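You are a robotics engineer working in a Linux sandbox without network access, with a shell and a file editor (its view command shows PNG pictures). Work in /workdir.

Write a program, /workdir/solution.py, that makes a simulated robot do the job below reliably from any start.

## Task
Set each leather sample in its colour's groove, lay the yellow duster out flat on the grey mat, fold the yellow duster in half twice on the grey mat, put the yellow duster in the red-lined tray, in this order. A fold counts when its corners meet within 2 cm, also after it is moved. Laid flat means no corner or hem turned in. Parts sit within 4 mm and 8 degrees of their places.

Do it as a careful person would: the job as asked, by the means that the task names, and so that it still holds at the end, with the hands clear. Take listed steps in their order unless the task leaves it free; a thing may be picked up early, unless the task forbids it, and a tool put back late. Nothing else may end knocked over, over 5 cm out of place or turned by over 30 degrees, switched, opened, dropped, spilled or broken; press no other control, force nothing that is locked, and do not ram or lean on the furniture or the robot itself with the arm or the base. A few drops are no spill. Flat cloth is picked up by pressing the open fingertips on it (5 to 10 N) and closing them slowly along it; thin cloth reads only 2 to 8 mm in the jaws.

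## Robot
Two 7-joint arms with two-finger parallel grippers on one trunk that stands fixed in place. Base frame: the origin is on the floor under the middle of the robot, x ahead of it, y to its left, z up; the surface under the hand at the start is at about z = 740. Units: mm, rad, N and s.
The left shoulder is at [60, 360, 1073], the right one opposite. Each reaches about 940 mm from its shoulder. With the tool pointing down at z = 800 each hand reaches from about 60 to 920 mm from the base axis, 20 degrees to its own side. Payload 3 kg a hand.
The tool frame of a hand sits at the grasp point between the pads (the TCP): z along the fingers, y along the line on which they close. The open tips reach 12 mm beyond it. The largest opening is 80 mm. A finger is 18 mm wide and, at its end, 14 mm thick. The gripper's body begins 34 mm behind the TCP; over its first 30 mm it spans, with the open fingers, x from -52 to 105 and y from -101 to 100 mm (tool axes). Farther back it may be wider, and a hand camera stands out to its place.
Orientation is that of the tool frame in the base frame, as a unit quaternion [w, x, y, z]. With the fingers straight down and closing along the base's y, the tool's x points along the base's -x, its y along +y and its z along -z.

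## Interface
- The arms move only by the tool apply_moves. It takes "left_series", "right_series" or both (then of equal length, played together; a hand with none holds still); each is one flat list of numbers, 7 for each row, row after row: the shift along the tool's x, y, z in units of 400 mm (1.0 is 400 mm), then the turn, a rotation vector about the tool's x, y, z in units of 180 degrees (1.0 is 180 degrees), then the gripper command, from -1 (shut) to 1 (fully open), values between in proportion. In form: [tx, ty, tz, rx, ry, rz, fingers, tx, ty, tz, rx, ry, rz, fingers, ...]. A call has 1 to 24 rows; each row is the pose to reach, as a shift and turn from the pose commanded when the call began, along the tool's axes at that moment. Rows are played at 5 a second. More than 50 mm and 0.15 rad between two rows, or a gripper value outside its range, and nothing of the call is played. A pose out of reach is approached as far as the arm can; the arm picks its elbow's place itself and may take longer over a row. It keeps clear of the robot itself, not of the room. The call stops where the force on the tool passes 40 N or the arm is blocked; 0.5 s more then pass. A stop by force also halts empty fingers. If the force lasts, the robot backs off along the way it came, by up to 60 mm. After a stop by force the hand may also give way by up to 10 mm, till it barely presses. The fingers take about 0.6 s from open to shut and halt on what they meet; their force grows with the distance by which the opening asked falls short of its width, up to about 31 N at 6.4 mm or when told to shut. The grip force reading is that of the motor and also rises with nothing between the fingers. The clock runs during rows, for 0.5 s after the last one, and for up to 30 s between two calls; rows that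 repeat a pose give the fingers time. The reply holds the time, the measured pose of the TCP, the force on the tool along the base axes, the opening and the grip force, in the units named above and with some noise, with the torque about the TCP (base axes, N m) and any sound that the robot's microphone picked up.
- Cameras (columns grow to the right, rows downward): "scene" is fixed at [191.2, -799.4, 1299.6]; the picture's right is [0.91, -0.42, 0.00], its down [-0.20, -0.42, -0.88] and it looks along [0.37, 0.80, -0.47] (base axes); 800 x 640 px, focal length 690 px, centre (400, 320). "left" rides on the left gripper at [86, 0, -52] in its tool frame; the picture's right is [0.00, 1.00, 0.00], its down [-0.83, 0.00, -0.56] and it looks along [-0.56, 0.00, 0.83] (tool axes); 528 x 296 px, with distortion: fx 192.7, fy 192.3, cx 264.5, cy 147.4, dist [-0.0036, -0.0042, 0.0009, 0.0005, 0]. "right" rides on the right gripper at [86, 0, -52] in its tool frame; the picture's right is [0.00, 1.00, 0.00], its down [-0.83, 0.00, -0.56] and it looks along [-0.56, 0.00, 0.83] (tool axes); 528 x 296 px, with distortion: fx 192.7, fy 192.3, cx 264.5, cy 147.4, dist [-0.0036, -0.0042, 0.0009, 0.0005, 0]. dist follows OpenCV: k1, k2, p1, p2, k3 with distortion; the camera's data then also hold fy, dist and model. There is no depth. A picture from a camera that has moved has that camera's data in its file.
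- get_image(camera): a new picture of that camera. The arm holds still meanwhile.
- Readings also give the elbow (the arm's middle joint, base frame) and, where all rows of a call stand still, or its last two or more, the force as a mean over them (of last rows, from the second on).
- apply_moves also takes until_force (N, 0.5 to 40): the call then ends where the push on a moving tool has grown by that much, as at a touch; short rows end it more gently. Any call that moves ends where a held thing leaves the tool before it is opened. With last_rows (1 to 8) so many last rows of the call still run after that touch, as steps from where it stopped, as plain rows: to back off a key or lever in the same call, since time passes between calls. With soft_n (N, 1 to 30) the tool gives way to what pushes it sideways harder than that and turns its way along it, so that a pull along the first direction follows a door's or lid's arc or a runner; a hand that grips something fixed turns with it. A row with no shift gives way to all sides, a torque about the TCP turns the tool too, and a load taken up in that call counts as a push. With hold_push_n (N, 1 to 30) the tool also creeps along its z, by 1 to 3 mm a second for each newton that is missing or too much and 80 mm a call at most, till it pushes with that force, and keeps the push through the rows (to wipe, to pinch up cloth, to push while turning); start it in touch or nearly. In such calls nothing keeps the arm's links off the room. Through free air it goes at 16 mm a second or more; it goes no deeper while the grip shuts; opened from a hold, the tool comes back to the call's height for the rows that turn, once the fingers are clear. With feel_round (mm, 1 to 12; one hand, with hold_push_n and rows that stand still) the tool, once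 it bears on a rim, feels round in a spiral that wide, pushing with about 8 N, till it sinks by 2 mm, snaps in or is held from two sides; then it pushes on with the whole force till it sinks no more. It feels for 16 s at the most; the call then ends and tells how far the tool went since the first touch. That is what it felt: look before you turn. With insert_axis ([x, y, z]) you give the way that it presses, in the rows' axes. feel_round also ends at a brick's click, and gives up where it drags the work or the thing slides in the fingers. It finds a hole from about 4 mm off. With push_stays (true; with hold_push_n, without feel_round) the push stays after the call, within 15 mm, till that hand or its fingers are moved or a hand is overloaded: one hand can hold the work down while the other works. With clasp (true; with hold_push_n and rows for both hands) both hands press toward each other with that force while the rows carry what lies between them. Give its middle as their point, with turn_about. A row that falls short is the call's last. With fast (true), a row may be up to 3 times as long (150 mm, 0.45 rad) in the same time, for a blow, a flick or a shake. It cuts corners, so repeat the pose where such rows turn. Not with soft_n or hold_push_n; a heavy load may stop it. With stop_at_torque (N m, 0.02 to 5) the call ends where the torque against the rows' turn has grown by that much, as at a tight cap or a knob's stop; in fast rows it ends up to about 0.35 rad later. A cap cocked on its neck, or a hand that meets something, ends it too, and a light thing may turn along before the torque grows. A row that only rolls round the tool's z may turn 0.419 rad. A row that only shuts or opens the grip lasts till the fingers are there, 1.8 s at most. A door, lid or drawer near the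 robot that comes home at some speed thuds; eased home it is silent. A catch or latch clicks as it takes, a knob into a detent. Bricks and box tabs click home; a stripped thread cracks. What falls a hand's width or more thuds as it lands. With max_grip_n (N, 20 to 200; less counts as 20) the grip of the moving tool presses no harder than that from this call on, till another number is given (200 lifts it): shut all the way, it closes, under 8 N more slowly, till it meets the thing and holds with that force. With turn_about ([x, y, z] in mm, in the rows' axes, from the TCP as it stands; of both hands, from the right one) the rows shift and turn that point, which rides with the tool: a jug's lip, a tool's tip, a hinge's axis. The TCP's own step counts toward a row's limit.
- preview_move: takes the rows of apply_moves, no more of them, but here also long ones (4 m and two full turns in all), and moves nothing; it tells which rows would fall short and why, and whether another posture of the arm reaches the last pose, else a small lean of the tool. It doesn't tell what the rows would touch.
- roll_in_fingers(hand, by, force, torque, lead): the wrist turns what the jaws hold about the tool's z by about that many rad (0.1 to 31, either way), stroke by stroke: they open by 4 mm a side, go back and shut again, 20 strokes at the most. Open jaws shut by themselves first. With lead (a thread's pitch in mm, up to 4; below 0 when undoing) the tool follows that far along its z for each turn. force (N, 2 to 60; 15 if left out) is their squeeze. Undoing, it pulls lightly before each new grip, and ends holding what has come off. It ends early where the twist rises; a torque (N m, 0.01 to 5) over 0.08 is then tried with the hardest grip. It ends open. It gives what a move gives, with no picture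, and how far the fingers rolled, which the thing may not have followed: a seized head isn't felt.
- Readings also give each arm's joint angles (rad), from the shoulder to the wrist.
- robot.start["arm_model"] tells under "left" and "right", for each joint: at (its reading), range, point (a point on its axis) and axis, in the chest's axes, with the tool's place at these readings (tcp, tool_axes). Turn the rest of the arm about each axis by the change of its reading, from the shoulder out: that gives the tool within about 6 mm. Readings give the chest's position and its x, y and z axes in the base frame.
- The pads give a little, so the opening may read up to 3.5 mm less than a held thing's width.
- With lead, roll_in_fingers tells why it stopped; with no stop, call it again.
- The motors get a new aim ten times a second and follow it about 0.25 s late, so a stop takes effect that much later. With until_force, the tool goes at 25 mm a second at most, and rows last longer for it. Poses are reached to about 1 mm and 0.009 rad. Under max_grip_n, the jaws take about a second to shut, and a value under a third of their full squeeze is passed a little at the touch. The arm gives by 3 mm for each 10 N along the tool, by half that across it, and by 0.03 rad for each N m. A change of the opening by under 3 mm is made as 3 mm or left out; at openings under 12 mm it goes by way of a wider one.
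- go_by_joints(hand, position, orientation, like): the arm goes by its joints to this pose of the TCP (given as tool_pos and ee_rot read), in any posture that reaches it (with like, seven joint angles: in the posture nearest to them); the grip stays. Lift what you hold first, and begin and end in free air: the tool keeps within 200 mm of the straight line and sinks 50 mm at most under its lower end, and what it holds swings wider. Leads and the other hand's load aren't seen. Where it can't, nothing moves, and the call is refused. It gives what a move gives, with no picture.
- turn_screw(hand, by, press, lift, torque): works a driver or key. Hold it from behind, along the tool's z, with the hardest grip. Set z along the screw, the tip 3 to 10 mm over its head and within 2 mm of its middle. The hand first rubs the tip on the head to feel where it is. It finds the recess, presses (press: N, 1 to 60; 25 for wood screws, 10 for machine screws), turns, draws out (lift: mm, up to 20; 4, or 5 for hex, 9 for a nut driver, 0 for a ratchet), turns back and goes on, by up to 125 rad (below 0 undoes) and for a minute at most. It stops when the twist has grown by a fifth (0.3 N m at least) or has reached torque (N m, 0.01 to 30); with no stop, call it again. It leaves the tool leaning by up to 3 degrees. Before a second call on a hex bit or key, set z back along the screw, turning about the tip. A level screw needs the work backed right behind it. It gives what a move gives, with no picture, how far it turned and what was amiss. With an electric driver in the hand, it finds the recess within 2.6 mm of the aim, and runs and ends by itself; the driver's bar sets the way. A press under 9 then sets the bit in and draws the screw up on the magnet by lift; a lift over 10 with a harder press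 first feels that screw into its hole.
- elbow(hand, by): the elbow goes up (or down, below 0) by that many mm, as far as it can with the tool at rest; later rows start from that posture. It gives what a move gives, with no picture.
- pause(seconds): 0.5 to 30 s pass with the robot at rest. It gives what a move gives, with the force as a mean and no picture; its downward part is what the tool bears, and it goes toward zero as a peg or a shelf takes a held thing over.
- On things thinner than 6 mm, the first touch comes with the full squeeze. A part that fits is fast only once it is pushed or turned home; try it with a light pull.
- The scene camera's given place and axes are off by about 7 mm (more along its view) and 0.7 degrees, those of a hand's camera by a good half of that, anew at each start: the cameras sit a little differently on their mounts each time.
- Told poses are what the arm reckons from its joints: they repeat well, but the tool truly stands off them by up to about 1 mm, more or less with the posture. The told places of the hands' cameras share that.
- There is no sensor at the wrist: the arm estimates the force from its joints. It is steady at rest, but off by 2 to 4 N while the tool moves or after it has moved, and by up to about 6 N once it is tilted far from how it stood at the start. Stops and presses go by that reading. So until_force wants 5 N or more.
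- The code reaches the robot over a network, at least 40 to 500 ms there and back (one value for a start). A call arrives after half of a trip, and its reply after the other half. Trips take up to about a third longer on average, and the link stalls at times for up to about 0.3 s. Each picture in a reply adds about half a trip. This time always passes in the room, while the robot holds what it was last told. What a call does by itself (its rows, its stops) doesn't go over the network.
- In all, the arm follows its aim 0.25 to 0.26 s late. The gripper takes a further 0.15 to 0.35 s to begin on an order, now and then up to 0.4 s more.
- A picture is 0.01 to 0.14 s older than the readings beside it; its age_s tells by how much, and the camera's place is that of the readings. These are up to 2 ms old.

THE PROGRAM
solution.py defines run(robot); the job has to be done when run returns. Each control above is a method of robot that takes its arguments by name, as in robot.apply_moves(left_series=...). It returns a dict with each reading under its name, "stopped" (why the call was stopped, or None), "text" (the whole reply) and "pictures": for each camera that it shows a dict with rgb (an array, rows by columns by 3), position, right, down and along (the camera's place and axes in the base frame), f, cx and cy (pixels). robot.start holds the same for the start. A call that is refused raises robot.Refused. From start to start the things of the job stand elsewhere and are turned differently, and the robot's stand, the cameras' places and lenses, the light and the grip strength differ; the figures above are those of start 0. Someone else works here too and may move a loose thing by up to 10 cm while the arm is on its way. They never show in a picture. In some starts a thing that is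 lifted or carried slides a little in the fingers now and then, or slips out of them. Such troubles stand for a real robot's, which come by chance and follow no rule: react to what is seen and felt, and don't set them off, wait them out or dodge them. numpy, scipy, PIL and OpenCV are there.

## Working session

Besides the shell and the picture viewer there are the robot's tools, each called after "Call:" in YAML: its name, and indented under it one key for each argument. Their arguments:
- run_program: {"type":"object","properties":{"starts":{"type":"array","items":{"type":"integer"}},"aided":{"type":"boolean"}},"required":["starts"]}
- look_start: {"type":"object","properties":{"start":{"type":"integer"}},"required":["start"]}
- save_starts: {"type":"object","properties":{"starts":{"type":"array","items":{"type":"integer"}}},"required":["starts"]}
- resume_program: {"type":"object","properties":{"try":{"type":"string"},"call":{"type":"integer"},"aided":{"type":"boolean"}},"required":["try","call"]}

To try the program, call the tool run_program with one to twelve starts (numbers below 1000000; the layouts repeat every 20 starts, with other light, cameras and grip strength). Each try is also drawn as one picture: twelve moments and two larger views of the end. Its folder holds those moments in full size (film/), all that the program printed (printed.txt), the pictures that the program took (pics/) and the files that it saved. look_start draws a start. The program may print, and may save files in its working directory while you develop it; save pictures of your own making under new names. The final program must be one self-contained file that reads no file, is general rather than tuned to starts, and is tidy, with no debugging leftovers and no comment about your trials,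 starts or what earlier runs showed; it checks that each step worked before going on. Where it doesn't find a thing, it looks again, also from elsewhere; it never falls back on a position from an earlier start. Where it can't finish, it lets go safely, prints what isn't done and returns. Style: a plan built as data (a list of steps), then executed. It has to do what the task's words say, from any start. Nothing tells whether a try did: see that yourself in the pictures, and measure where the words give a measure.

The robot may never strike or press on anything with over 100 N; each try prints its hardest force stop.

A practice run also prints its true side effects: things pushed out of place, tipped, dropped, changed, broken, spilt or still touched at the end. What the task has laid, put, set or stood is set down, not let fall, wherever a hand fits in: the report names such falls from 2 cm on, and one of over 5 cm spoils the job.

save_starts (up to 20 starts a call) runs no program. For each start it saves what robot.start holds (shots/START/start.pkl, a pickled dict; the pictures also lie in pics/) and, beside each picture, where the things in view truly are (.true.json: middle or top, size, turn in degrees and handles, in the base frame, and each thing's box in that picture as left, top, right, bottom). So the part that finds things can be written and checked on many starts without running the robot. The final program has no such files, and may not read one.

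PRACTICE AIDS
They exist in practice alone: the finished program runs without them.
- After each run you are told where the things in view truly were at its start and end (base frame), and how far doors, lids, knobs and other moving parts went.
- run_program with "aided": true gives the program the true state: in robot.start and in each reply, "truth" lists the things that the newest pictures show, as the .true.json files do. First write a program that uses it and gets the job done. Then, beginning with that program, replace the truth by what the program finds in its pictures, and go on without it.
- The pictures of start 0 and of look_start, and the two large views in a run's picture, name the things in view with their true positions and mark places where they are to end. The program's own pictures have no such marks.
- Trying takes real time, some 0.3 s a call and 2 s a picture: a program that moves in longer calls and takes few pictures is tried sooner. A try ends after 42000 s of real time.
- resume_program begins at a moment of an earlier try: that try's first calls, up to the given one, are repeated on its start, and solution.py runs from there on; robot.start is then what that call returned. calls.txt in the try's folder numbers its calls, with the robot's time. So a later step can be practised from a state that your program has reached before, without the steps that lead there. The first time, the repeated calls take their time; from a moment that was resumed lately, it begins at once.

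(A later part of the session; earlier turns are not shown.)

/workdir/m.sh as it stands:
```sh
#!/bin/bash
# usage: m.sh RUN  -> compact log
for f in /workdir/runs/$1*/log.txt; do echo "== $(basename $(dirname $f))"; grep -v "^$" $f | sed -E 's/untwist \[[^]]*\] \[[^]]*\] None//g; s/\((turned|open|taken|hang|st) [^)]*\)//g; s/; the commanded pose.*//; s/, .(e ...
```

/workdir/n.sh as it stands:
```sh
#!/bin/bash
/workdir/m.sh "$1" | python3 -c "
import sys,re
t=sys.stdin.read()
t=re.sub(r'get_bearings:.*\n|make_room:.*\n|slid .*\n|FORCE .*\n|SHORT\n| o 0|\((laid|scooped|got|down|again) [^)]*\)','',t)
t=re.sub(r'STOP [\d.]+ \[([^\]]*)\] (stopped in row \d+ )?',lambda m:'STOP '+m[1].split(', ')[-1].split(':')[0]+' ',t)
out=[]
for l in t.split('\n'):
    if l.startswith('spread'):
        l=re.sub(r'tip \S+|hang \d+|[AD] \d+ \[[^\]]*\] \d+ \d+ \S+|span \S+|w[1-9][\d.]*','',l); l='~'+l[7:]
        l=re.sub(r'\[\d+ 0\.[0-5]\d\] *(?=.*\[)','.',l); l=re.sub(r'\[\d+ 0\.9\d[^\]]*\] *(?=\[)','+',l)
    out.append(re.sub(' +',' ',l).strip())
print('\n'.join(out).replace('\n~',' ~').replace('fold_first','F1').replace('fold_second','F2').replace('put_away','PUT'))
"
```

Call:
run_program:
  starts: [46,41,52,48,44,47,53,55]
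  aided: true

```text
start 46: the program ran to its end; ended at 1216 s after 502 calls; force stops 0; side effects: none; picture: runs/116_start46/film.png
truly, at the start (base frame, mm): grooved sample board middle [345.0, -317.0, 748.0], turned -80.0 degrees; tan leather sample middle [697.0, -302.0, 745.0], turned 176.0 degrees; black leather sample middle [543.0, -418.0, 745.0], turned -80.0 degrees; red leather sample middle [642.0, -485.0, 745.0], turned -106.0 degrees; teal leather sample middle [505.0, -327.0, 745.0], turned -99.0 degrees; brown studded leather sample middle [439.0, -485.0, 745.0], turned -79.0 degrees; silver glitter leather sample middle [499.0, -376.0, 745.0], turned -85.0 degrees; pink glitter leather sample middle [604.0, -336.0, 745.0], turned -35.0 degrees; yellow duster middle [638.0, 241.0, 757.0], its own corners [[724.0, 275.0, 741.0], [723.0, 190.0, 741.0], [563.0, 280.0, 741.0], [645.0, 333.0, 741.0]], 22% lying open; grey mat top [467.0, -90.0, 742.0], turned 90.0 degrees; cloth tray top [387.0, 206.0, 744.0], turned -91.0 degrees; red-lined tray middle [387.0, 206.0, 752.0], turned -91.0 degrees; sample leaflet middle [816.0, -305.0, 873.0], turned -90.0 degrees; folded teal t-shirt middle [423.0, -652.0, 771.0], turned -89.0 degrees
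truly, at the end (base frame, mm): grooved sample board middle [344.0, -333.0, 748.0], turned -81.0 degrees; tan leather sample middle [697.0, -302.0, 745.0], turned 176.0 degrees; black leather sample middle [543.0, -418.0, 745.0], turned -80.0 degrees; red leather sample middle [642.0, -485.0, 745.0], turned -106.0 degrees; teal leather sample middle [505.0, -327.0, 745.0], turned -99.0 degrees; brown studded leather sample middle [439.0, -485.0, 745.0], turned -79.0 degrees; silver glitter leather sample middle [499.0, -376.0, 745.0], turned -85.0 degrees; pink glitter leather sample middle [604.0, -336.0, 745.0], turned -35.0 degrees; yellow duster middle [469.0, -63.0, 744.0], its own corners [[332.0, 92.0, 743.0], [313.0, -198.0, 743.0], [606.0, -220.0, 748.0], [617.0, 61.0, 743.0]], 99% lying open; grey mat top [467.0, -90.0, 742.0], turned 90.0 degrees; cloth tray top [387.0, 207.0, 744.0], turned -91.0 degrees; folded teal t-shirt middle [423.0, -652.0, 771.0], turned -89.0 degrees; folded teal t-shirt middle [426.0, -648.0, 750.0], turned -91.0 degrees; blue-lined tray middle [632.0, -655.0, 750.0], turned -90.0 degrees; pink tin middle [407.0, -855.0, 755.0], turned -90.0 degrees

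start 41: the program ran to its end; ended at 1192 s after 521 calls; force stops 0; side effects: none; picture: runs/116_start41/film.png
truly, at the start (base frame, mm): grooved sample board middle [433.0, -259.0, 746.0], turned -90.0 degrees; tan leather sample middle [560.0, -304.0, 745.0], turned -87.0 degrees; black leather sample middle [591.0, -261.0, 745.0], turned -99.0 degrees; red leather sample middle [718.0, -211.0, 745.0], turned 113.0 degrees; teal leather sample middle [556.0, -182.0, 745.0], turned 87.0 degrees; brown studded leather sample middle [698.0, -369.0, 745.0], turned 178.0 degrees; silver glitter leather sample middle [576.0, -218.0, 745.0], turned -87.0 degrees; pink glitter leather sample middle [730.0, -284.0, 745.0], turned 75.0 degrees; yellow duster middle [765.0, 397.0, 757.0], its own corners [[869.0, 419.0, 741.0], [850.0, 343.0, 752.0], [676.0, 407.0, 741.0], [736.0, 492.0, 742.0]], 26% lying open; grey mat top [567.0, 60.0, 742.0], turned 90.0 degrees; cloth tray top [470.0, 390.0, 744.0], turned -90.0 degrees; red-lined tray middle [470.0, 390.0, 752.0], turned -90.0 degrees; folded teal t-shirt middle [523.0, -502.0, 771.0], turned -89.0 degrees; sample leaflet middle [911.0, -151.0, 873.0], turned -91.0 degrees; folded teal t-shirt middle [526.0, -498.0, 750.0], turned -91.0 degrees; blue-lined tray middle [732.0, -505.0, 750.0], turned -90.0 degrees
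truly, at the end (base frame, mm): grooved sample board middle [433.0, -259.0, 746.0], turned -90.0 degrees; tan leather sample middle [560.0, -304.0, 745.0], turned -87.0 degrees; black leather sample middle [591.0, -261.0, 745.0], turned -99.0 degrees; red leather sample middle [718.0, -211.0, 745.0], turned 113.0 degrees; teal leather sample middle [556.0, -182.0, 745.0], turned 87.0 degrees; brown studded leather sample middle [698.0, -369.0, 745.0], turned 178.0 degrees; silver glitter leather sample middle [576.0, -218.0, 745.0], turned -87.0 degrees; pink glitter leather sample middle [730.0, -284.0, 745.0], turned 75.0 degrees; yellow duster middle [506.0, -25.0, 745.0], its own corners [[440.0, -98.0, 744.0], [439.0, -98.0, 743.0], [443.0, -68.0, 769.0], [439.0, -77.0, 766.0]], 25% lying open; grey mat top [567.0, 60.0, 742.0], turned 90.0 degrees; folded teal t-shirt middle [523.0, -502.0, 771.0], turned -89.0 degrees; folded teal t-shirt middle [526.0, -498.0, 750.0], turned -91.0 degrees; sample leaflet middle [911.0, -151.0, 873.0], turned -91.0 degrees; pink tin middle [507.0, -705.0, 755.0], turned -90.0 degrees; blue-lined tray middle [732.0, -505.0, 750.0], turned -90.0 degrees

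start 52: the program ran to its end; ended at 1225 s after 548 calls; force stops 2, the hardest at 66 N; side effects: none; picture: runs/116_start52/film.png
truly, at the start (base frame, mm): grooved sample board middle [358.0, -151.0, 748.0], turned 107.0 degrees; tan leather sample middle [635.0, -360.0, 745.0], turned 64.0 degrees; black leather sample middle [515.0, -279.0, 745.0], turned -91.0 degrees; red leather sample middle [630.0, -275.0, 745.0], turned 91.0 degrees; teal leather sample middle [551.0, -185.0, 745.0], turned -93.0 degrees; brown studded leather sample middle [495.0, -333.0, 745.0], turned -116.0 degrees; silver glitter leather sample middle [548.0, -241.0, 745.0], turned -88.0 degrees; pink glitter leather sample middle [647.0, -195.0, 745.0], turned 137.0 degrees; yellow duster middle [670.0, 343.0, 758.0], its own corners [[750.0, 363.0, 741.0], [762.0, 293.0, 752.0], [581.0, 367.0, 741.0], [661.0, 433.0, 741.0]], 25% lying open; grey mat top [467.0, 60.0, 742.0], turned 90.0 degrees; cloth tray top [373.0, 379.0, 744.0], turned -86.0 degrees; sample leaflet middle [817.0, -173.0, 873.0], turned -90.0 degrees; red-lined tray middle [373.0, 379.0, 752.0], turned -86.0 degrees; folded teal t-shirt middle [422.0, -502.0, 771.0], turned -89.0 degrees; folded teal t-shirt middle [425.0, -498.0, 750.0], turned -91.0 degrees; blue-lined tray middle [632.0, -505.0, 750.0], turned -90.0 degrees
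truly, at the end (base frame, mm): grooved sample board middle [356.0, -185.0, 748.0], turned 103.0 degrees; tan leather sample middle [635.0, -360.0, 745.0], turned 64.0 degrees; black leather sample middle [515.0, -279.0, 745.0], turned -91.0 degrees; red leather sample middle [630.0, -275.0, 745.0], turned 91.0 degrees; teal leather sample middle [551.0, -185.0, 745.0], turned -93.0 degrees; brown studded leather sample middle [495.0, -333.0, 745.0], turned -116.0 degrees; silver glitter leather sample middle [548.0, -241.0, 745.0], turned -88.0 degrees; pink glitter leather sample middle [647.0, -195.0, 745.0], turned 137.0 degrees; yellow duster middle [471.0, 83.0, 743.0], its own corners [[615.0, 232.0, 743.0], [607.0, -49.0, 743.0], [325.0, -67.0, 750.0], [323.0, 223.0, 743.0]], 100% lying open; grey mat top [467.0, 60.0, 742.0], turned 90.0 degrees; cloth tray top [373.0, 379.0, 744.0], turned -86.0 degrees; folded teal t-shirt middle [422.0, -502.0, 771.0], turned -89.0 degrees; folded teal t-shirt middle [425.0, -498.0, 750.0], turned -91.0 degrees; blue-lined tray middle [632.0, -505.0, 750.0], turned -90.0 degrees; pink tin middle [407.0, -705.0, 755.0], turned -90.0 degrees

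start 48: the program ran to its end; ended at 1195 s after 548 calls; force stops 0; side effects: none; picture: runs/116_start48/film.png
truly, at the start (base frame, mm): grooved sample board middle [512.0, -200.0, 748.0], turned 109.0 degrees; tan leather sample middle [776.0, -293.0, 745.0], turned -94.0 degrees; black leather sample middle [656.0, -348.0, 745.0], turned -92.0 degrees; red leather sample middle [795.0, -345.0, 745.0], turned -91.0 degrees; teal leather sample middle [474.0, -371.0, 745.0], turned -101.0 degrees; brown studded leather sample middle [714.0, -391.0, 745.0], turned 93.0 degrees; silver glitter leather sample middle [668.0, -302.0, 745.0], turned -100.0 degrees; pink glitter leather sample middle [775.0, -244.0, 745.0], turned 105.0 degrees; yellow duster middle [827.0, 297.0, 759.0], its own corners [[906.0, 349.0, 741.0], [915.0, 251.0, 748.0], [754.0, 309.0, 743.0], [841.0, 380.0, 741.0]], 26% lying open; grey mat top [617.0, 10.0, 742.0], turned 90.0 degrees; cloth tray top [532.0, 339.0, 744.0], turned -91.0 degrees; red-lined tray middle [532.0, 339.0, 752.0], turned -91.0 degrees; folded teal t-shirt middle [573.0, -552.0, 771.0], turned -89.0 degrees; folded teal t-shirt middle [576.0, -548.0, 750.0], turned -91.0 degrees
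truly, at the end (base frame, mm): grooved sample board middle [510.0, -233.0, 748.0], turned 105.0 degrees; tan leather sample middle [776.0, -293.0, 745.0], turned -94.0 degrees; black leather sample middle [656.0, -348.0, 745.0], turned -92.0 degrees; red leather sample middle [795.0, -345.0, 745.0], turned -91.0 degrees; teal leather sample middle [474.0, -371.0, 745.0], turned -101.0 degrees; brown studded leather sample middle [714.0, -391.0, 745.0], turned 93.0 degrees; silver glitter leather sample middle [668.0, -302.0, 745.0], turned -100.0 degrees; pink glitter leather sample middle [775.0, -244.0, 745.0], turned 105.0 degrees; yellow duster middle [656.0, 54.0, 745.0], its own corners [[732.0, -88.0, 743.0], [533.0, -94.0, 750.0], [508.0, 192.0, 746.0], [717.0, 188.0, 755.0]], 80% lying open; grey mat top [617.0, 10.0, 742.0], turned 90.0 degrees; cloth tray top [532.0, 339.0, 744.0], turned -91.0 degrees; folded teal t-shirt middle [573.0, -552.0, 771.0], turned -89.0 degrees; folded teal t-shirt middle [576.0, -548.0, 750.0], turned -91.0 degrees; pink tin middle [557.0, -755.0, 755.0], turned -90.0 degrees

start 44: the program ran to its end; ended at 1284 s after 626 calls; force stops 0; side effects: none; picture: runs/116_start44/film.png
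truly, at the start (base frame, mm): grooved sample board middle [403.0, -454.0, 746.0], turned -87.0 degrees; tan leather sample middle [704.0, -443.0, 745.0], turned -90.0 degrees; black leather sample middle [551.0, -465.0, 745.0], turned -84.0 degrees; red leather sample middle [651.0, -532.0, 745.0], turned -103.0 degrees; teal leather sample middle [554.0, -370.0, 745.0], turned 71.0 degrees; brown studded leather sample middle [546.0, -520.0, 745.0], turned -117.0 degrees; silver glitter leather sample middle [545.0, -428.0, 745.0], turned -90.0 degrees; pink glitter leather sample middle [699.0, -375.0, 745.0], turned -87.0 degrees; yellow duster middle [703.0, 198.0, 756.0], its own corners [[764.0, 268.0, 741.0], [796.0, 193.0, 741.0], [627.0, 170.0, 741.0], [678.0, 280.0, 741.0]], 26% lying open; grey mat top [517.0, -140.0, 742.0], turned 90.0 degrees; cloth tray top [435.0, 183.0, 744.0], turned -90.0 degrees; red-lined tray middle [435.0, 183.0, 752.0], turned -90.0 degrees; folded teal t-shirt middle [473.0, -702.0, 771.0], turned -89.0 degrees
truly, at the end (base frame, mm): grooved sample board middle [403.0, -454.0, 746.0], turned -87.0 degrees; tan leather sample middle [704.0, -443.0, 745.0], turned -90.0 degrees; black leather sample middle [551.0, -465.0, 745.0], turned -84.0 degrees; red leather sample middle [651.0, -532.0, 745.0], turned -103.0 degrees; teal leather sample middle [554.0, -370.0, 745.0], turned 71.0 degrees; brown studded leather sample middle [546.0, -520.0, 745.0], turned -117.0 degrees; silver glitter leather sample middle [545.0, -428.0, 745.0], turned -90.0 degrees; pink glitter leather sample middle [699.0, -375.0, 745.0], turned -87.0 degrees; yellow duster middle [511.0, -212.0, 746.0], its own corners [[438.0, -284.0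, 743.0], [453.0, -286.0, 755.0], [456.0, -284.0, 758.0], [439.0, -278.0, 743.0]], 27% lying open; grey mat top [517.0, -140.0, 742.0], turned 90.0 degrees; cloth tray top [435.0, 183.0, 744.0], turned -90.0 degrees; folded teal t-shirt middle [473.0, -702.0, 771.0], turned -89.0 degrees; folded teal t-shirt middle [476.0, -698.0, 750.0], turned -91.0 degrees; sample leaflet middle [870.0, -458.0, 873.0], turned -90.0 degrees; blue-lined tray middle [682.0, -705.0, 750.0], turned -90.0 degrees

start 47: the program ran to its end; ended at 1200 s after 511 calls; force stops 3, the hardest at 56 N; side effects: none; picture: runs/116_start47/film.png
truly, at the start (base frame, mm): grooved sample board middle [369.0, -308.0, 746.0], turned -90.0 degrees; tan leather sample middle [618.0, -331.0, 745.0], turned -99.0 degrees; black leather sample middle [506.0, -332.0, 745.0], turned -90.0 degrees; red leather sample middle [610.0, -214.0, 746.0], turned 174.0 degrees; teal leather sample middle [507.0, -218.0, 745.0], turned -106.0 degrees; brown studded leather sample middle [278.0, -276.0, 745.0], turned -1.0 degrees; silver glitter leather sample middle [496.0, -293.0, 745.0], turned -78.0 degrees; pink glitter leather sample middle [563.0, -394.0, 745.0], turned 97.0 degrees; yellow duster middle [630.0, 337.0, 755.0], its own corners [[705.0, 374.0, 741.0], [728.0, 296.0, 748.0], [556.0, 352.0, 741.0], [573.0, 405.0, 741.0]], 28% lying open; grey mat top [467.0, 10.0, 742.0], turned 90.0 degrees; cloth tray top [377.0, 334.0, 744.0], turned -91.0 degrees; sample leaflet middle [805.0, -232.0, 873.0], turned -86.0 degrees; red-lined tray middle [377.0, 334.0, 752.0], turned -91.0 degrees; folded teal t-shirt middle [422.0, -552.0, 771.0], turned -89.0 degrees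; folded teal t-shirt middle [425.0, -548.0, 750.0], turned -91.0 degrees
truly, at the end (base frame, mm): grooved sample board middle [369.0, -308.0, 746.0], turned -90.0 degrees; tan leather sample middle [618.0, -331.0, 745.0], turned -99.0 degrees; black leather sample middle [506.0, -332.0, 745.0], turned -90.0 degrees; red leather sample middle [610.0, -214.0, 746.0], turned 174.0 degrees; teal leather sample middle [507.0, -218.0, 745.0], turned -106.0 degrees; brown studded leather sample middle [278.0, -276.0, 745.0], turned -1.0 degrees; silver glitter leather sample middle [496.0, -293.0, 745.0], turned -78.0 degrees; pink glitter leather sample middle [563.0, -394.0, 745.0], turned 97.0 degrees; yellow duster middle [447.0, -4.0, 744.0], its own corners [[589.0, -157.0, 751.0], [598.0, 137.0, 746.0], [303.0, 148.0, 743.0], [312.0, -131.0, 743.0]], 99% lying open; grey mat top [467.0, 10.0, 742.0], turned 90.0 degrees; cloth tray top [377.0, 334.0, 744.0], turned -91.0 degrees; folded teal t-shirt middle [422.0, -552.0, 771.0], turned -89.0 degrees; folded teal t-shirt middle [425.0, -548.0, 750.0], turned -91.0 degrees; blue-lined tray middle [632.0, -555.0, 750.0], turned -90.0 degrees; pink tin middle [407.0, -755.0, 755.0], turned -90.0 degrees

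start 53: the program ran to its end; ended at 1183 s after 521 calls; force stops 0; side effects: none; picture: runs/116_start53/film.png
truly, at the start (base frame, mm): grooved sample board middle [350.0, -280.0, 748.0], turned 75.0 degrees; tan leather sample middle [614.0, -340.0, 745.0], turned -93.0 degrees; black leather sample middle [512.0, -381.0, 745.0], turned -87.0 degrees; red leather sample middle [638.0, -387.0, 745.0], turned -76.0 degrees; teal leather sample middle [519.0, -248.0, 747.0], turned 5.0 degrees; brown studded leather sample middle [637.0, -441.0, 745.0], turned -74.0 degrees; silver glitter leather sample middle [499.0, -322.0, 745.0], turned -89.0 degrees; pink glitter leather sample middle [606.0, -272.0, 745.0], turned 128.0 degrees; yellow duster middle [657.0, 306.0, 757.0], its own corners [[749.0, 354.0, 741.0], [752.0, 270.0, 741.0], [562.0, 304.0, 742.0], [643.0, 391.0, 741.0]], 26% lying open; grey mat top [467.0, -40.0, 742.0], turned 90.0 degrees; cloth tray top [369.0, 273.0, 744.0], turned -94.0 degrees; folded teal t-shirt middle [423.0, -602.0, 771.0], turned -89.0 degrees; red-lined tray middle [369.0, 273.0, 752.0], turned -94.0 degrees; folded teal t-shirt middle [426.0, -598.0, 750.0], turned -91.0 degrees; sample leaflet middle [813.0, -261.0, 873.0], turned -88.0 degrees
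truly, at the end (base frame, mm): grooved sample board middle [351.0, -291.0, 748.0], turned 76.0 degrees; tan leather sample middle [614.0, -340.0, 745.0], turned -93.0 degrees; black leather sample middle [512.0, -381.0, 745.0], turned -87.0 degrees; red leather sample middle [638.0, -387.0, 745.0], turned -76.0 degrees; teal leather sample middle [519.0, -248.0, 747.0], turned 5.0 degrees; brown studded leather sample middle [637.0, -441.0, 745.0], turned -74.0 degrees; silver glitter leather sample middle [499.0, -322.0, 745.0], turned -89.0 degrees; pink glitter leather sample middle [606.0, -272.0, 745.0], turned 128.0 degrees; yellow duster middle [459.0, -33.0, 743.0], its own corners [[309.0, -180.0, 743.0], [314.0, 107.0, 743.0], [606.0, 116.0, 743.0], [595.0, -180.0, 759.0]], 98% lying open; grey mat top [467.0, -40.0, 742.0], turned 90.0 degrees; cloth tray top [369.0, 273.0, 744.0], turned -94.0 degrees; folded teal t-shirt middle [423.0, -602.0, 771.0], turned -89.0 degrees; folded teal t-shirt middle [426.0, -598.0, 750.0], turned -91.0 degrees; blue-lined tray middle [632.0, -605.0, 750.0], turned -90.0 degrees; pink tin middle [407.0, -805.0, 755.0], turned -90.0 degrees

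start 55: the program ran to its end; ended at 1161 s after 524 calls; force stops 0; side effects: none; picture: runs/116_start55/film.png
truly, at the start (base frame, mm): grooved sample board middle [483.0, -407.0, 746.0], turned -92.0 degrees; tan leather sample middle [744.0, -396.0, 745.0], turned -101.0 degrees; black leather sample middle [760.0, -529.0, 745.0], turned -78.0 degrees; red leather sample middle [738.0, -470.0, 745.0], turned -88.0 degrees; teal leather sample middle [617.0, -321.0, 745.0], turned -80.0 degrees; brown studded leather sample middle [610.0, -467.0, 745.0], turned -81.0 degrees; silver glitter leather sample middle [612.0, -385.0, 745.0], turned -61.0 degrees; pink glitter leather sample middle [758.0, -342.0, 745.0], turned -82.0 degrees; yellow duster middle [734.0, 233.0, 755.0], its own corners [[827.0, 280.0, 741.0], [839.0, 195.0, 753.0], [641.0, 223.0, 741.0], [668.0, 307.0, 742.0]], 29% lying open; grey mat top [567.0, -90.0, 742.0], turned 90.0 degrees; cloth tray top [480.0, 243.0, 744.0], turned -90.0 degrees; red-lined tray middle [480.0, 243.0, 752.0], turned -90.0 degrees; folded teal t-shirt middle [523.0, -652.0, 771.0], turned -89.0 degrees; folded teal t-shirt middle [526.0, -648.0, 750.0], turned -91.0 degrees
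truly, at the end (base frame, mm): grooved sample board middle [483.0, -407.0, 746.0], turned -92.0 degrees; tan leather sample middle [744.0, -396.0, 745.0], turned -101.0 degrees; black leather sample middle [760.0, -529.0, 745.0], turned -78.0 degrees; red leather sample middle [738.0, -470.0, 745.0], turned -88.0 degrees; teal leather sample middle [617.0, -321.0, 745.0], turned -80.0 degrees; brown studded leather sample middle [610.0, -467.0, 745.0], turned -81.0 degrees; silver glitter leather sample middle [612.0, -385.0, 745.0], turned -61.0 degrees; pink glitter leather sample middle [758.0, -342.0, 745.0], turned -82.0 degrees; yellow duster middle [513.0, -170.0, 746.0], its own corners [[447.0, -239.0, 750.0], [452.0, -240.0, 760.0], [453.0, -238.0, 759.0], [440.0, -235.0, 745.0]], 26% lying open; grey mat top [567.0, -90.0, 742.0], turned 90.0 degrees; cloth tray top [480.0, 243.0, 744.0], turned -90.0 degrees; folded teal t-shirt middle [523.0, -652.0, 771.0], turned -89.0 degrees; folded teal t-shirt middle [526.0, -648.0, 750.0], turned -91.0 degrees; sample leaflet middle [918.0, -279.0, 873.0], turned -91.0 degrees; blue-lined tray middle [732.0, -655.0, 750.0], turned -90.0 degrees; pink tin middle [507.0, -855.0, 755.0], turned -90.0 degrees
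```

```bash
cd /workdir; ./n.sh 116
```

```text
== 116_start41 ~ ..[19 0.89] ~ ++[22 0.97 297x299 k3 d4]
F1: w2.2 w1.9 [24 0.49 149x301 r0 d5 T2 -1,-5,7 T1 -3,-6,0] s0,0 s0,0
F2: w2.8 drawn [-48. -0.] w4.3 [30 0.25 156x151 r0 d4 T2 3,-5,-9 T1 5,5,-9 B1 8,10,-9 max 16] [31 0.25 157x151 r0 d5 T2 4,-5,-8 T1 6,5,-8 B1 9,10,-8 max 16] s0,5 o [ 7. 12.] ~ w0.0 w0.0 .w0.6 .w0.0 [36 0.75] ~ ++[39 0.97 297x297 k2 d3]
F1: w2.2 w2.2 [41 0.49 150x299 r0 d4 T2 -3,-5,5 T1 -2,-3,1] s0,0 s0,0
F2: w3.4 drawn [-47. -2.] w7.8 w3.7 [48 0.26 156x154 r85 d6 T2 -1,-7,1 T1 -12,5,-9 B1 -12,8,-10 max 22] [49 0.26 157x155 r0 d6 T2 1,-10,-1 T1 -11,4,-9 B1 -11,8,-10 max 23] s11,10 o [ 0. 16.] ~ w0.0 w0.6 ..[54 0.77] ~ ++[57 0.97 296x299 k3 d5]
F1: w2.2 w1.9 [59 0.49 150x302 r0 d6 T2 -2,-7,0 T1 2,-1,0] s0,0 s0,5
F2: w3.1 drawn [-46. 2.] w4.3 STOP F2 an arm cant follow the way
[65 0.25 151x150 r1006 d3 T2 -4,-9,-3 T1 -3,-30,-25 B1 -4,-30,-26 max 40] ~ 2683
== 116_start44 ~ ..[19 0.93 299x295 k-26 d33] ~ ++[22 0.96 296x297 k3 d4]
F1: w2.1 w2.4 [24 0.50 159x301 r129 d11 T2 28,4,3 T1 -4,2,1] s0,4 ~ [26 0.86] ~ ++[29 0.98 297x302 k2 d3]
F1: w2.4 w2.4 [31 0.49 149x304 r0 d4 T2 -1,-5,0 T1 -3,-7,0] s0,0 s0,0
F2: w3.6 drawn [-45. -2.] w3.6 [37 0.26 155x153 r0 d3 T2 1,-2,-2 T1 -9,2,-14 B1 -7,11,-14 max 19] [38 0.26 156x153 r0 d3 T2 1,-1,-2 T1 -9,3,-13 B1 -7,12,-13 max 19] s9,0 o [ 1. 10.] o [ 1. 10.] o [ 1. 10.]
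PUT: [42 0.26 155x153 r0 d4 T2 1,-1,-2 T1 -9,3,-13 B1 -7,12,-13 max 19] w4.2 [45 0.26 155x159 r0 d4 T2 4,-1,-3 T1 -1,-12,-12 B1 -7,-12,-15 max 20] s4,11 ~ w0.0 w0.0 w0.0 !the fingers did not catch the cloth
[47 0.23] ~ ..[51 0.89] ~ ++[54 0.97 298x300 k-1 d7]
F1: w2.1 w2.1 [56 0.49 149x302 r0 d6 T2 -2,-8,0 T1 -1,-4,0] s0,0 s0,5
F2: w3.9 drawn [-36. -0.] w2.1 [62 0.26 154x156 r0 d6 T2 1,-1,0 T1 -8,15,-12 B1 -5,15,-12 max 22] [63 0.26 153x157 r0 d5 T2 1,-1,-1 T1 -8,16,-11 B1 -5,16,-11 max 22] s0,0 o [ 2. 18.] ~ ..[68 0.78] ~ ++[71 0.97 297x301 k1 d5]
F1: w2.1 w2.4 [73 0.49 150x303 r0 d4 T2 -1,-7,1 T1 -1,-4,0] s0,0 s0,6
F2: w3.6 drawn [-45. -2.] w3.6 [79 0.26 159x151 r0 d4 T2 -3,-2,-2 T1 -19,-1,-16 B1 -18,5,-16 max 25] [80 0.26 158x151 r0 d5 T2 -3,-2,-3 T1 -18,0,-15 B1 -17,6,-15 max 23] s15,0 o [-0. 8.] ~ 2818
== 116_start46 ~ STOP trail (left hand): the held thing left the tool
w4.0 hang 200 [18 0.15] A 118 [18. 46.] 0 191 #0:11 !no corner has come free ~ ..[24 0.82] ~ [25 0.84] ~ ++[28 0.96 296x298 k1 d4]
F1: w2.3 w2.0 [30 0.49 149x307 r0 d6 T2 -1,-11,0 T1 12,-4,10] s0,0 s0,8
F2: w2.0 drawn [-41. -2.] w9.9 w2.3 [37 0.25 154x157 r175 d7 T2 9,-1,-6 T1 7,-17,2 B1 -6,-9,-10 max 19] [38 0.25 155x157 r185 d6 T2 10,-1,-6 T1 7,-17,1 B1 -5,-9,-10 max 18] ~ ..[42 0.81] ~ lay_again (right hand): the held thing left the tool ~ STOP trail (left hand): the held thing left the tool
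w4.6 hang 200 [45 0.13] A 55 [52. 68.] 9 167 #2:9 !no corner has come free ~ [49 0.14] !no corner has come free ~ [53 0.21] STOP take_corner (right hand): the held thing left the tool
w2.6 span 197>196 [54 0.32] D 92 [183. 130.] 3 237 #1:2 STOP spread an arm cant follow the way
[55 0.35] ~ .[58 0.22] !no second corner has come free
[60 0.22] ~ w0.0 w0.0 ..[64 0.69] ~ ++[67 0.96 296x296 k-4 d7] ~ 2946
== 116_start47 ~ ..[19 0.69] ~ [20 0.95 297x295 k9 d7] ~ STOP take_corner (left hand): the force on the tool passed its limit at 47 N
[21 0.93 289x299 k7 d8] ~ STOP take_corner (right hand): the force on the tool passed its limit at 54 N
[22 0.93 290x301 k12 d11] ~ w0.4 ..[26 0.69] ~ [28 0.38] ~ w0.0 ..[32 0.72] ~ ++[35 0.95 294x298 k5 d6] ~ STOP take_corner (right hand): the force on the tool passed its limit at 56 N
[36 0.94 295x295 k14 d8] ~ +++[40 0.97 296x298 k-3 d4]
F1: w2.1 w2.1 [42 0.47 148x303 r0 d13 T2 -41,-5,4 T1 4,13,16] s0,0 s0,0
F2: w2.1 drawn [-53. -13.] w3.8 [48 0.26 162x152 r544 d10 T2 -29,-24,-25 T1 -51,-4,-9 B1 -54,-15,-25 max 61] [49 0.26 159x155 r0 d15 T2 -4,1,-18 T1 -21,26,-3 B1 -24,18,-18 max 35] [50 0.26 159x155 r0 d16 T2 -4,0,-17 T1 -21,26,-2 B1 -24,18,-17 max 34] ~ ..[54 0.66] ~ ++[57 0.97 296x299 k-5 d9] ~ 2631
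== 116_start48 ~ ..[23 0.41] ~ STOP glance an arm cant follow the way
[25 0.36] A 102 [157. 33.] 2 350 #2:6 w2.3 span 315>320 [26 0.38] D 99 [ 52. 206.] 2 262 #1:2 w2.1 span 236>245 [27 0.74] ~ ++[30 0.97 297x298 k2 d5]
F1: w2.3 w2.4 [32 0.48 149x302 r93 d6 T2 15,-6,-6 T1 0,-3,4] s0,0 s0,0
F2: w3.9 drawn [-31. 1.] w3.5 [38 0.25 160x155 r0 d3 T2 14,3,-2 T1 -8,10,-12 B1 -7,13,-14 max 26] [39 0.25 158x158 r0 d4 T2 13,2,-1 T1 -8,11,-11 B1 -7,14,-12 max 26] s5,0 o [ 2. 15.] ~ ..[44 0.83] ~ +++[48 0.98 299x301 k5 d4]
F1: w2.0 w2.2 [50 0.49 149x301 r0 d4 T2 0,-10,1 T1 2,-4,2] s0,0 s0,0
F2: w2.8 drawn [-49. -1.] w4.2 [56 0.25 153x150 r0 d2 T2 6,-1,0 T1 2,-3,-7 B1 -3,7,-11 max 16] [57 0.25 153x151 r0 d3 T2 6,0,0 T1 2,-2,-7 B1 -3,8,-11 max 16] s0,0 o [-1. 8.] o [-1. 8.] o [-1. 8.]
PUT: [61 0.25 153x151 r0 d3 T2 6,0,0 T1 2,-2,-7 B1 -3,8,-11 max 16] w3.9 [64 0.26 151x160 r26 d5 T2 2,5,1 T1 1,-10,-10 B1 -8,-12,-12 max 24] s0,12 ~ w0.0 w0.9 [67 0.23] STOP open_up (right hand): the held thing left the tool ~ ..[73 0.46] ~ STOP glance an arm cant follow the way
[75 0.38] A 35 [ 59. 141.] 0 366 #0:4 w2.3 span 341>344 [76 0.47] D 91 [243. 257.] 11 274 #3:15 w2.1 span 248>264 [77 0.79] ~ 2712
== 116_start52 ~ ..[22 0.75] ~ STOP take_corner (left hand): the force on the tool passed its limit at 66 N
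STOP persist (left hand): the force on the tool passed its limit at 50 N
While letting go: stopped in row 1 (left hand): the force on the tool passed its limit at 50 N ~ w0.0 w0.9 [25 0.75] .[27 0.49] ~ ..[31 0.83] ~ [32 0.90] ~ ++[35 0.98 297x300 k4 d8]
F1: w2.2 w2.2 [37 0.47 148x311 r99 d8 T2 -30,-13,9 T1 -19,-12,4] s0,0 ~ [39 0.75] ~ [40 0.86] ~ ++[43 0.98 298x299 k-7 d7] ~ ++[46 0.98 298x302 k4 d7]
F1: w1.9 w1.9 [48 0.50 150x304 r0 d4 T2 -2,-4,7 T1 -1,-2,2] s0,0 s0,0
F2: w3.7 drawn [-39. -3.] STOP scoop_firmly (left hand): the held thing left the tool
w3.4 [54 0.26 157x154 r0 d6 T2 17,-5,-11 T1 -9,11,-12 B1 -8,14,-14 max 32] [55 0.26 157x154 r0 d5 T2 14,-5,-10 T1 -10,13,-11 B1 -9,16,-13 max 31] s0,0 o [-1. 20.] ~ ..[60 0.71] ~ ++[63 0.98 299x298 k3 d6] ~ 2615
== 116_start53 ~ ..[20 0.85] ~ ++[23 0.97 299x298 k3 d6]
F1: w2.1 w2.4 [25 0.49 149x301 r0 d3 T2 -4,-9,2 T1 -12,-16,0] s0,0 s0,0
F2: w2.4 drawn [-54. -1.] w2.8 [31 0.26 164x156 r92 d25 T2 10,-11,-10 T1 -22,23,-10 B1 9,28,-11 max 47] [32 0.26 165x159 r76 d29 T2 8,-13,-8 T1 -22,22,-9 B1 9,27,-10 max 46] ~ ..[36 0.65] ~ ++[39 0.97 296x297 k0 d4]
F1: w2.1 w2.4 [41 0.50 156x303 r31 d9 T2 28,6,0 T1 -3,9,6] s0,0 s24,0 ~ [44 0.82] ~ ++[47 0.97 296x299 k-0 d3]
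F1: w2.1 w2.1 [49 0.49 150x301 r0 d7 T2 -1,-2,0 T1 0,-2,11] s0,0 s0,0
F2: w4.9 drawn [-39. -0.] w2.4 [55 0.25 155x151 r138 d3 T2 0,-1,-1 T1 -5,7,-11 B1 -7,8,-14 max 18] [56 0.25 155x151 r129 d4 T2 -1,-1,0 T1 -5,8,-10 B1 -7,9,-13 max 17] s7,7 o [-2. 14.] ~ w0.7 w0.0 ..[61 0.76] ~ ++[64 0.96 297x299 k4 d15] ~ 2543
== 116_start55 ~ ..[19 0.79] ~ ++[22 0.98 298x298 k3 d3]
F1: w2.2 w2.2 [24 0.49 148x301 r0 d3 T2 -2,-9,0 T1 0,-6,0] s0,0 s0,0
F2: w2.4 drawn [-68. -94.] w1.6 [30 0.20 151x137 r1902 d27 T2 12,-4,-1 T1 -17,1,-4 B1 -19,6,-4 max 33] [32 0.21 164x156 r2825 d16 T2 29,3,5 T1 1,6,-1 B1 40,53,1 max 66] [33 0.21 164x156 r2839 d15 T2 30,3,4 T1 1,5,-1 B1 40,53,1 max 66] ~ ..[37 0.61] ~ ..[41 0.75] ~ w0.0 [42 0.83] ~ [43 0.94 294x299 k-7 d12] ~ [44 0.94 295x298 k-13 d11] ~ [45 0.94 295x295 k-11 d11] ~ ..[49 0.89] ~ ++[52 0.97 298x297 k1 d5]
F1: w2.0 w2.2 [54 0.49 148x303 r0 d5 T2 -1,-9,0 T1 13,4,12] s9,0 s0,8
F2: w3.2 drawn [-53. -1.] w4.0 [60 0.25 154x154 r0 d7 T2 -1,-1,2 T1 -5,-2,-9 B1 -13,2,-14 max 20] [61 0.25 155x153 r0 d5 T2 -1,-2,1 T1 -6,-1,-9 B1 -13,3,-14 max 20] s12,9 o [ 0. 12.] ~ 2669
```

```bash
cd /workdir; ls; ls src; wc -l src/*.py; cat src/final.sh src/b.sh; cat n.sh
```

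```text
__pycache__
dev
l.sh
m.sh
n.sh
pics
runs
shots
solution.py
src
start0
v
b.sh
board.py
build.sh
cloth.py
cloth_v1.bak
cloth_v2.bak
cloth_v3.bak
cloth_v4.bak
cloth_v5.bak
cloth_v6.bak
core.py
debug.py
final.sh
plan.py
samples.py
shape.py
sight.py
site.py
state.py
x1.py
x10.py
x11.py
x12.py
x13.py
x14.py
x15.py
x16.py
x17.py
x18.py
x19.py
x2.py
x20.py
x21.py
x22.py
x23.py
x24.py
x25.py
x26.py
x3.py
x4.py
x5.py
x6.py
x7.py
x8.py
x9.py
xr.py
   251 src/board.py
   584 src/cloth.py
   323 src/core.py
    97 src/debug.py
    65 src/plan.py
   374 src/samples.py
   197 src/shape.py
   178 src/sight.py
   116 src/site.py
     1 src/state.py
    29 src/x1.py
    19 src/x10.py
    35 src/x11.py
     7 src/x12.py
    19 src/x13.py
    18 src/x14.py
    20 src/x15.py
    29 src/x16.py
    19 src/x17.py
     6 src/x18.py
    21 src/x19.py
    13 src/x2.py
     6 src/x20.py
    16 src/x21.py
    27 src/x22.py
    30 src/x23.py
    16 src/x24.py
    21 src/x25.py
     5 src/x26.py
    12 src/x3.py
    17 src/x4.py
    18 src/x5.py
    28 src/x6.py
    18 src/x7.py
    29 src/x8.py
     7 src/x9.py
    23 src/xr.py
  2694 total
#!/bin/bash
cd /workdir/src; cat core.py sight.py board.py site.py samples.py shape.py cloth.py plan.py | grep -v '#DBG$' > ../solution.py; python3 -m py_compile ../solution.py && echo built final
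#!/bin/bash
cd /workdir/src; ./build.sh core.py sight.py board.py site.py samples.py shape.py cloth.py plan.py debug.py state.py xr.py "$@"
#!/bin/bash
/workdir/m.sh "$1" | python3 -c "
import sys,re
t=sys.stdin.read()
t=re.sub(r'get_bearings:.*\n|make_room:.*\n|slid .*\n|FORCE .*\n|SHORT\n| o 0|\((laid|scooped|got|down|again) [^)]*\)','',t)
t=re.sub(r'STOP [\d.]+ \[([^\]]*)\] (stopped in row \d+ )?',lambda m:'STOP '+m[1].split(', ')[-1].split(':')[0]+' ',t)
out=[]
for l in t.split('\n'):
    if l.startswith('spread'):
        l=re.sub(r'tip \S+|hang \d+|[AD] \d+ \[[^\]]*\] \d+ \d+ \S+|span \S+|w[1-9][\d.]*','',l); l='~'+l[7:]
        l=re.sub(r'\[\d+ 0\.[0-5]\d\] *(?=.*\[)','.',l); l=re.sub(r'\[\d+ 0\.9\d[^\]]*\] *(?=\[)','+',l)
    out.append(re.sub(' +',' ',l).strip())
print('\n'.join(out).replace('\n~',' ~').replace('fold_first','F1').replace('fold_second','F2').replace('put_away','PUT'))
"
```

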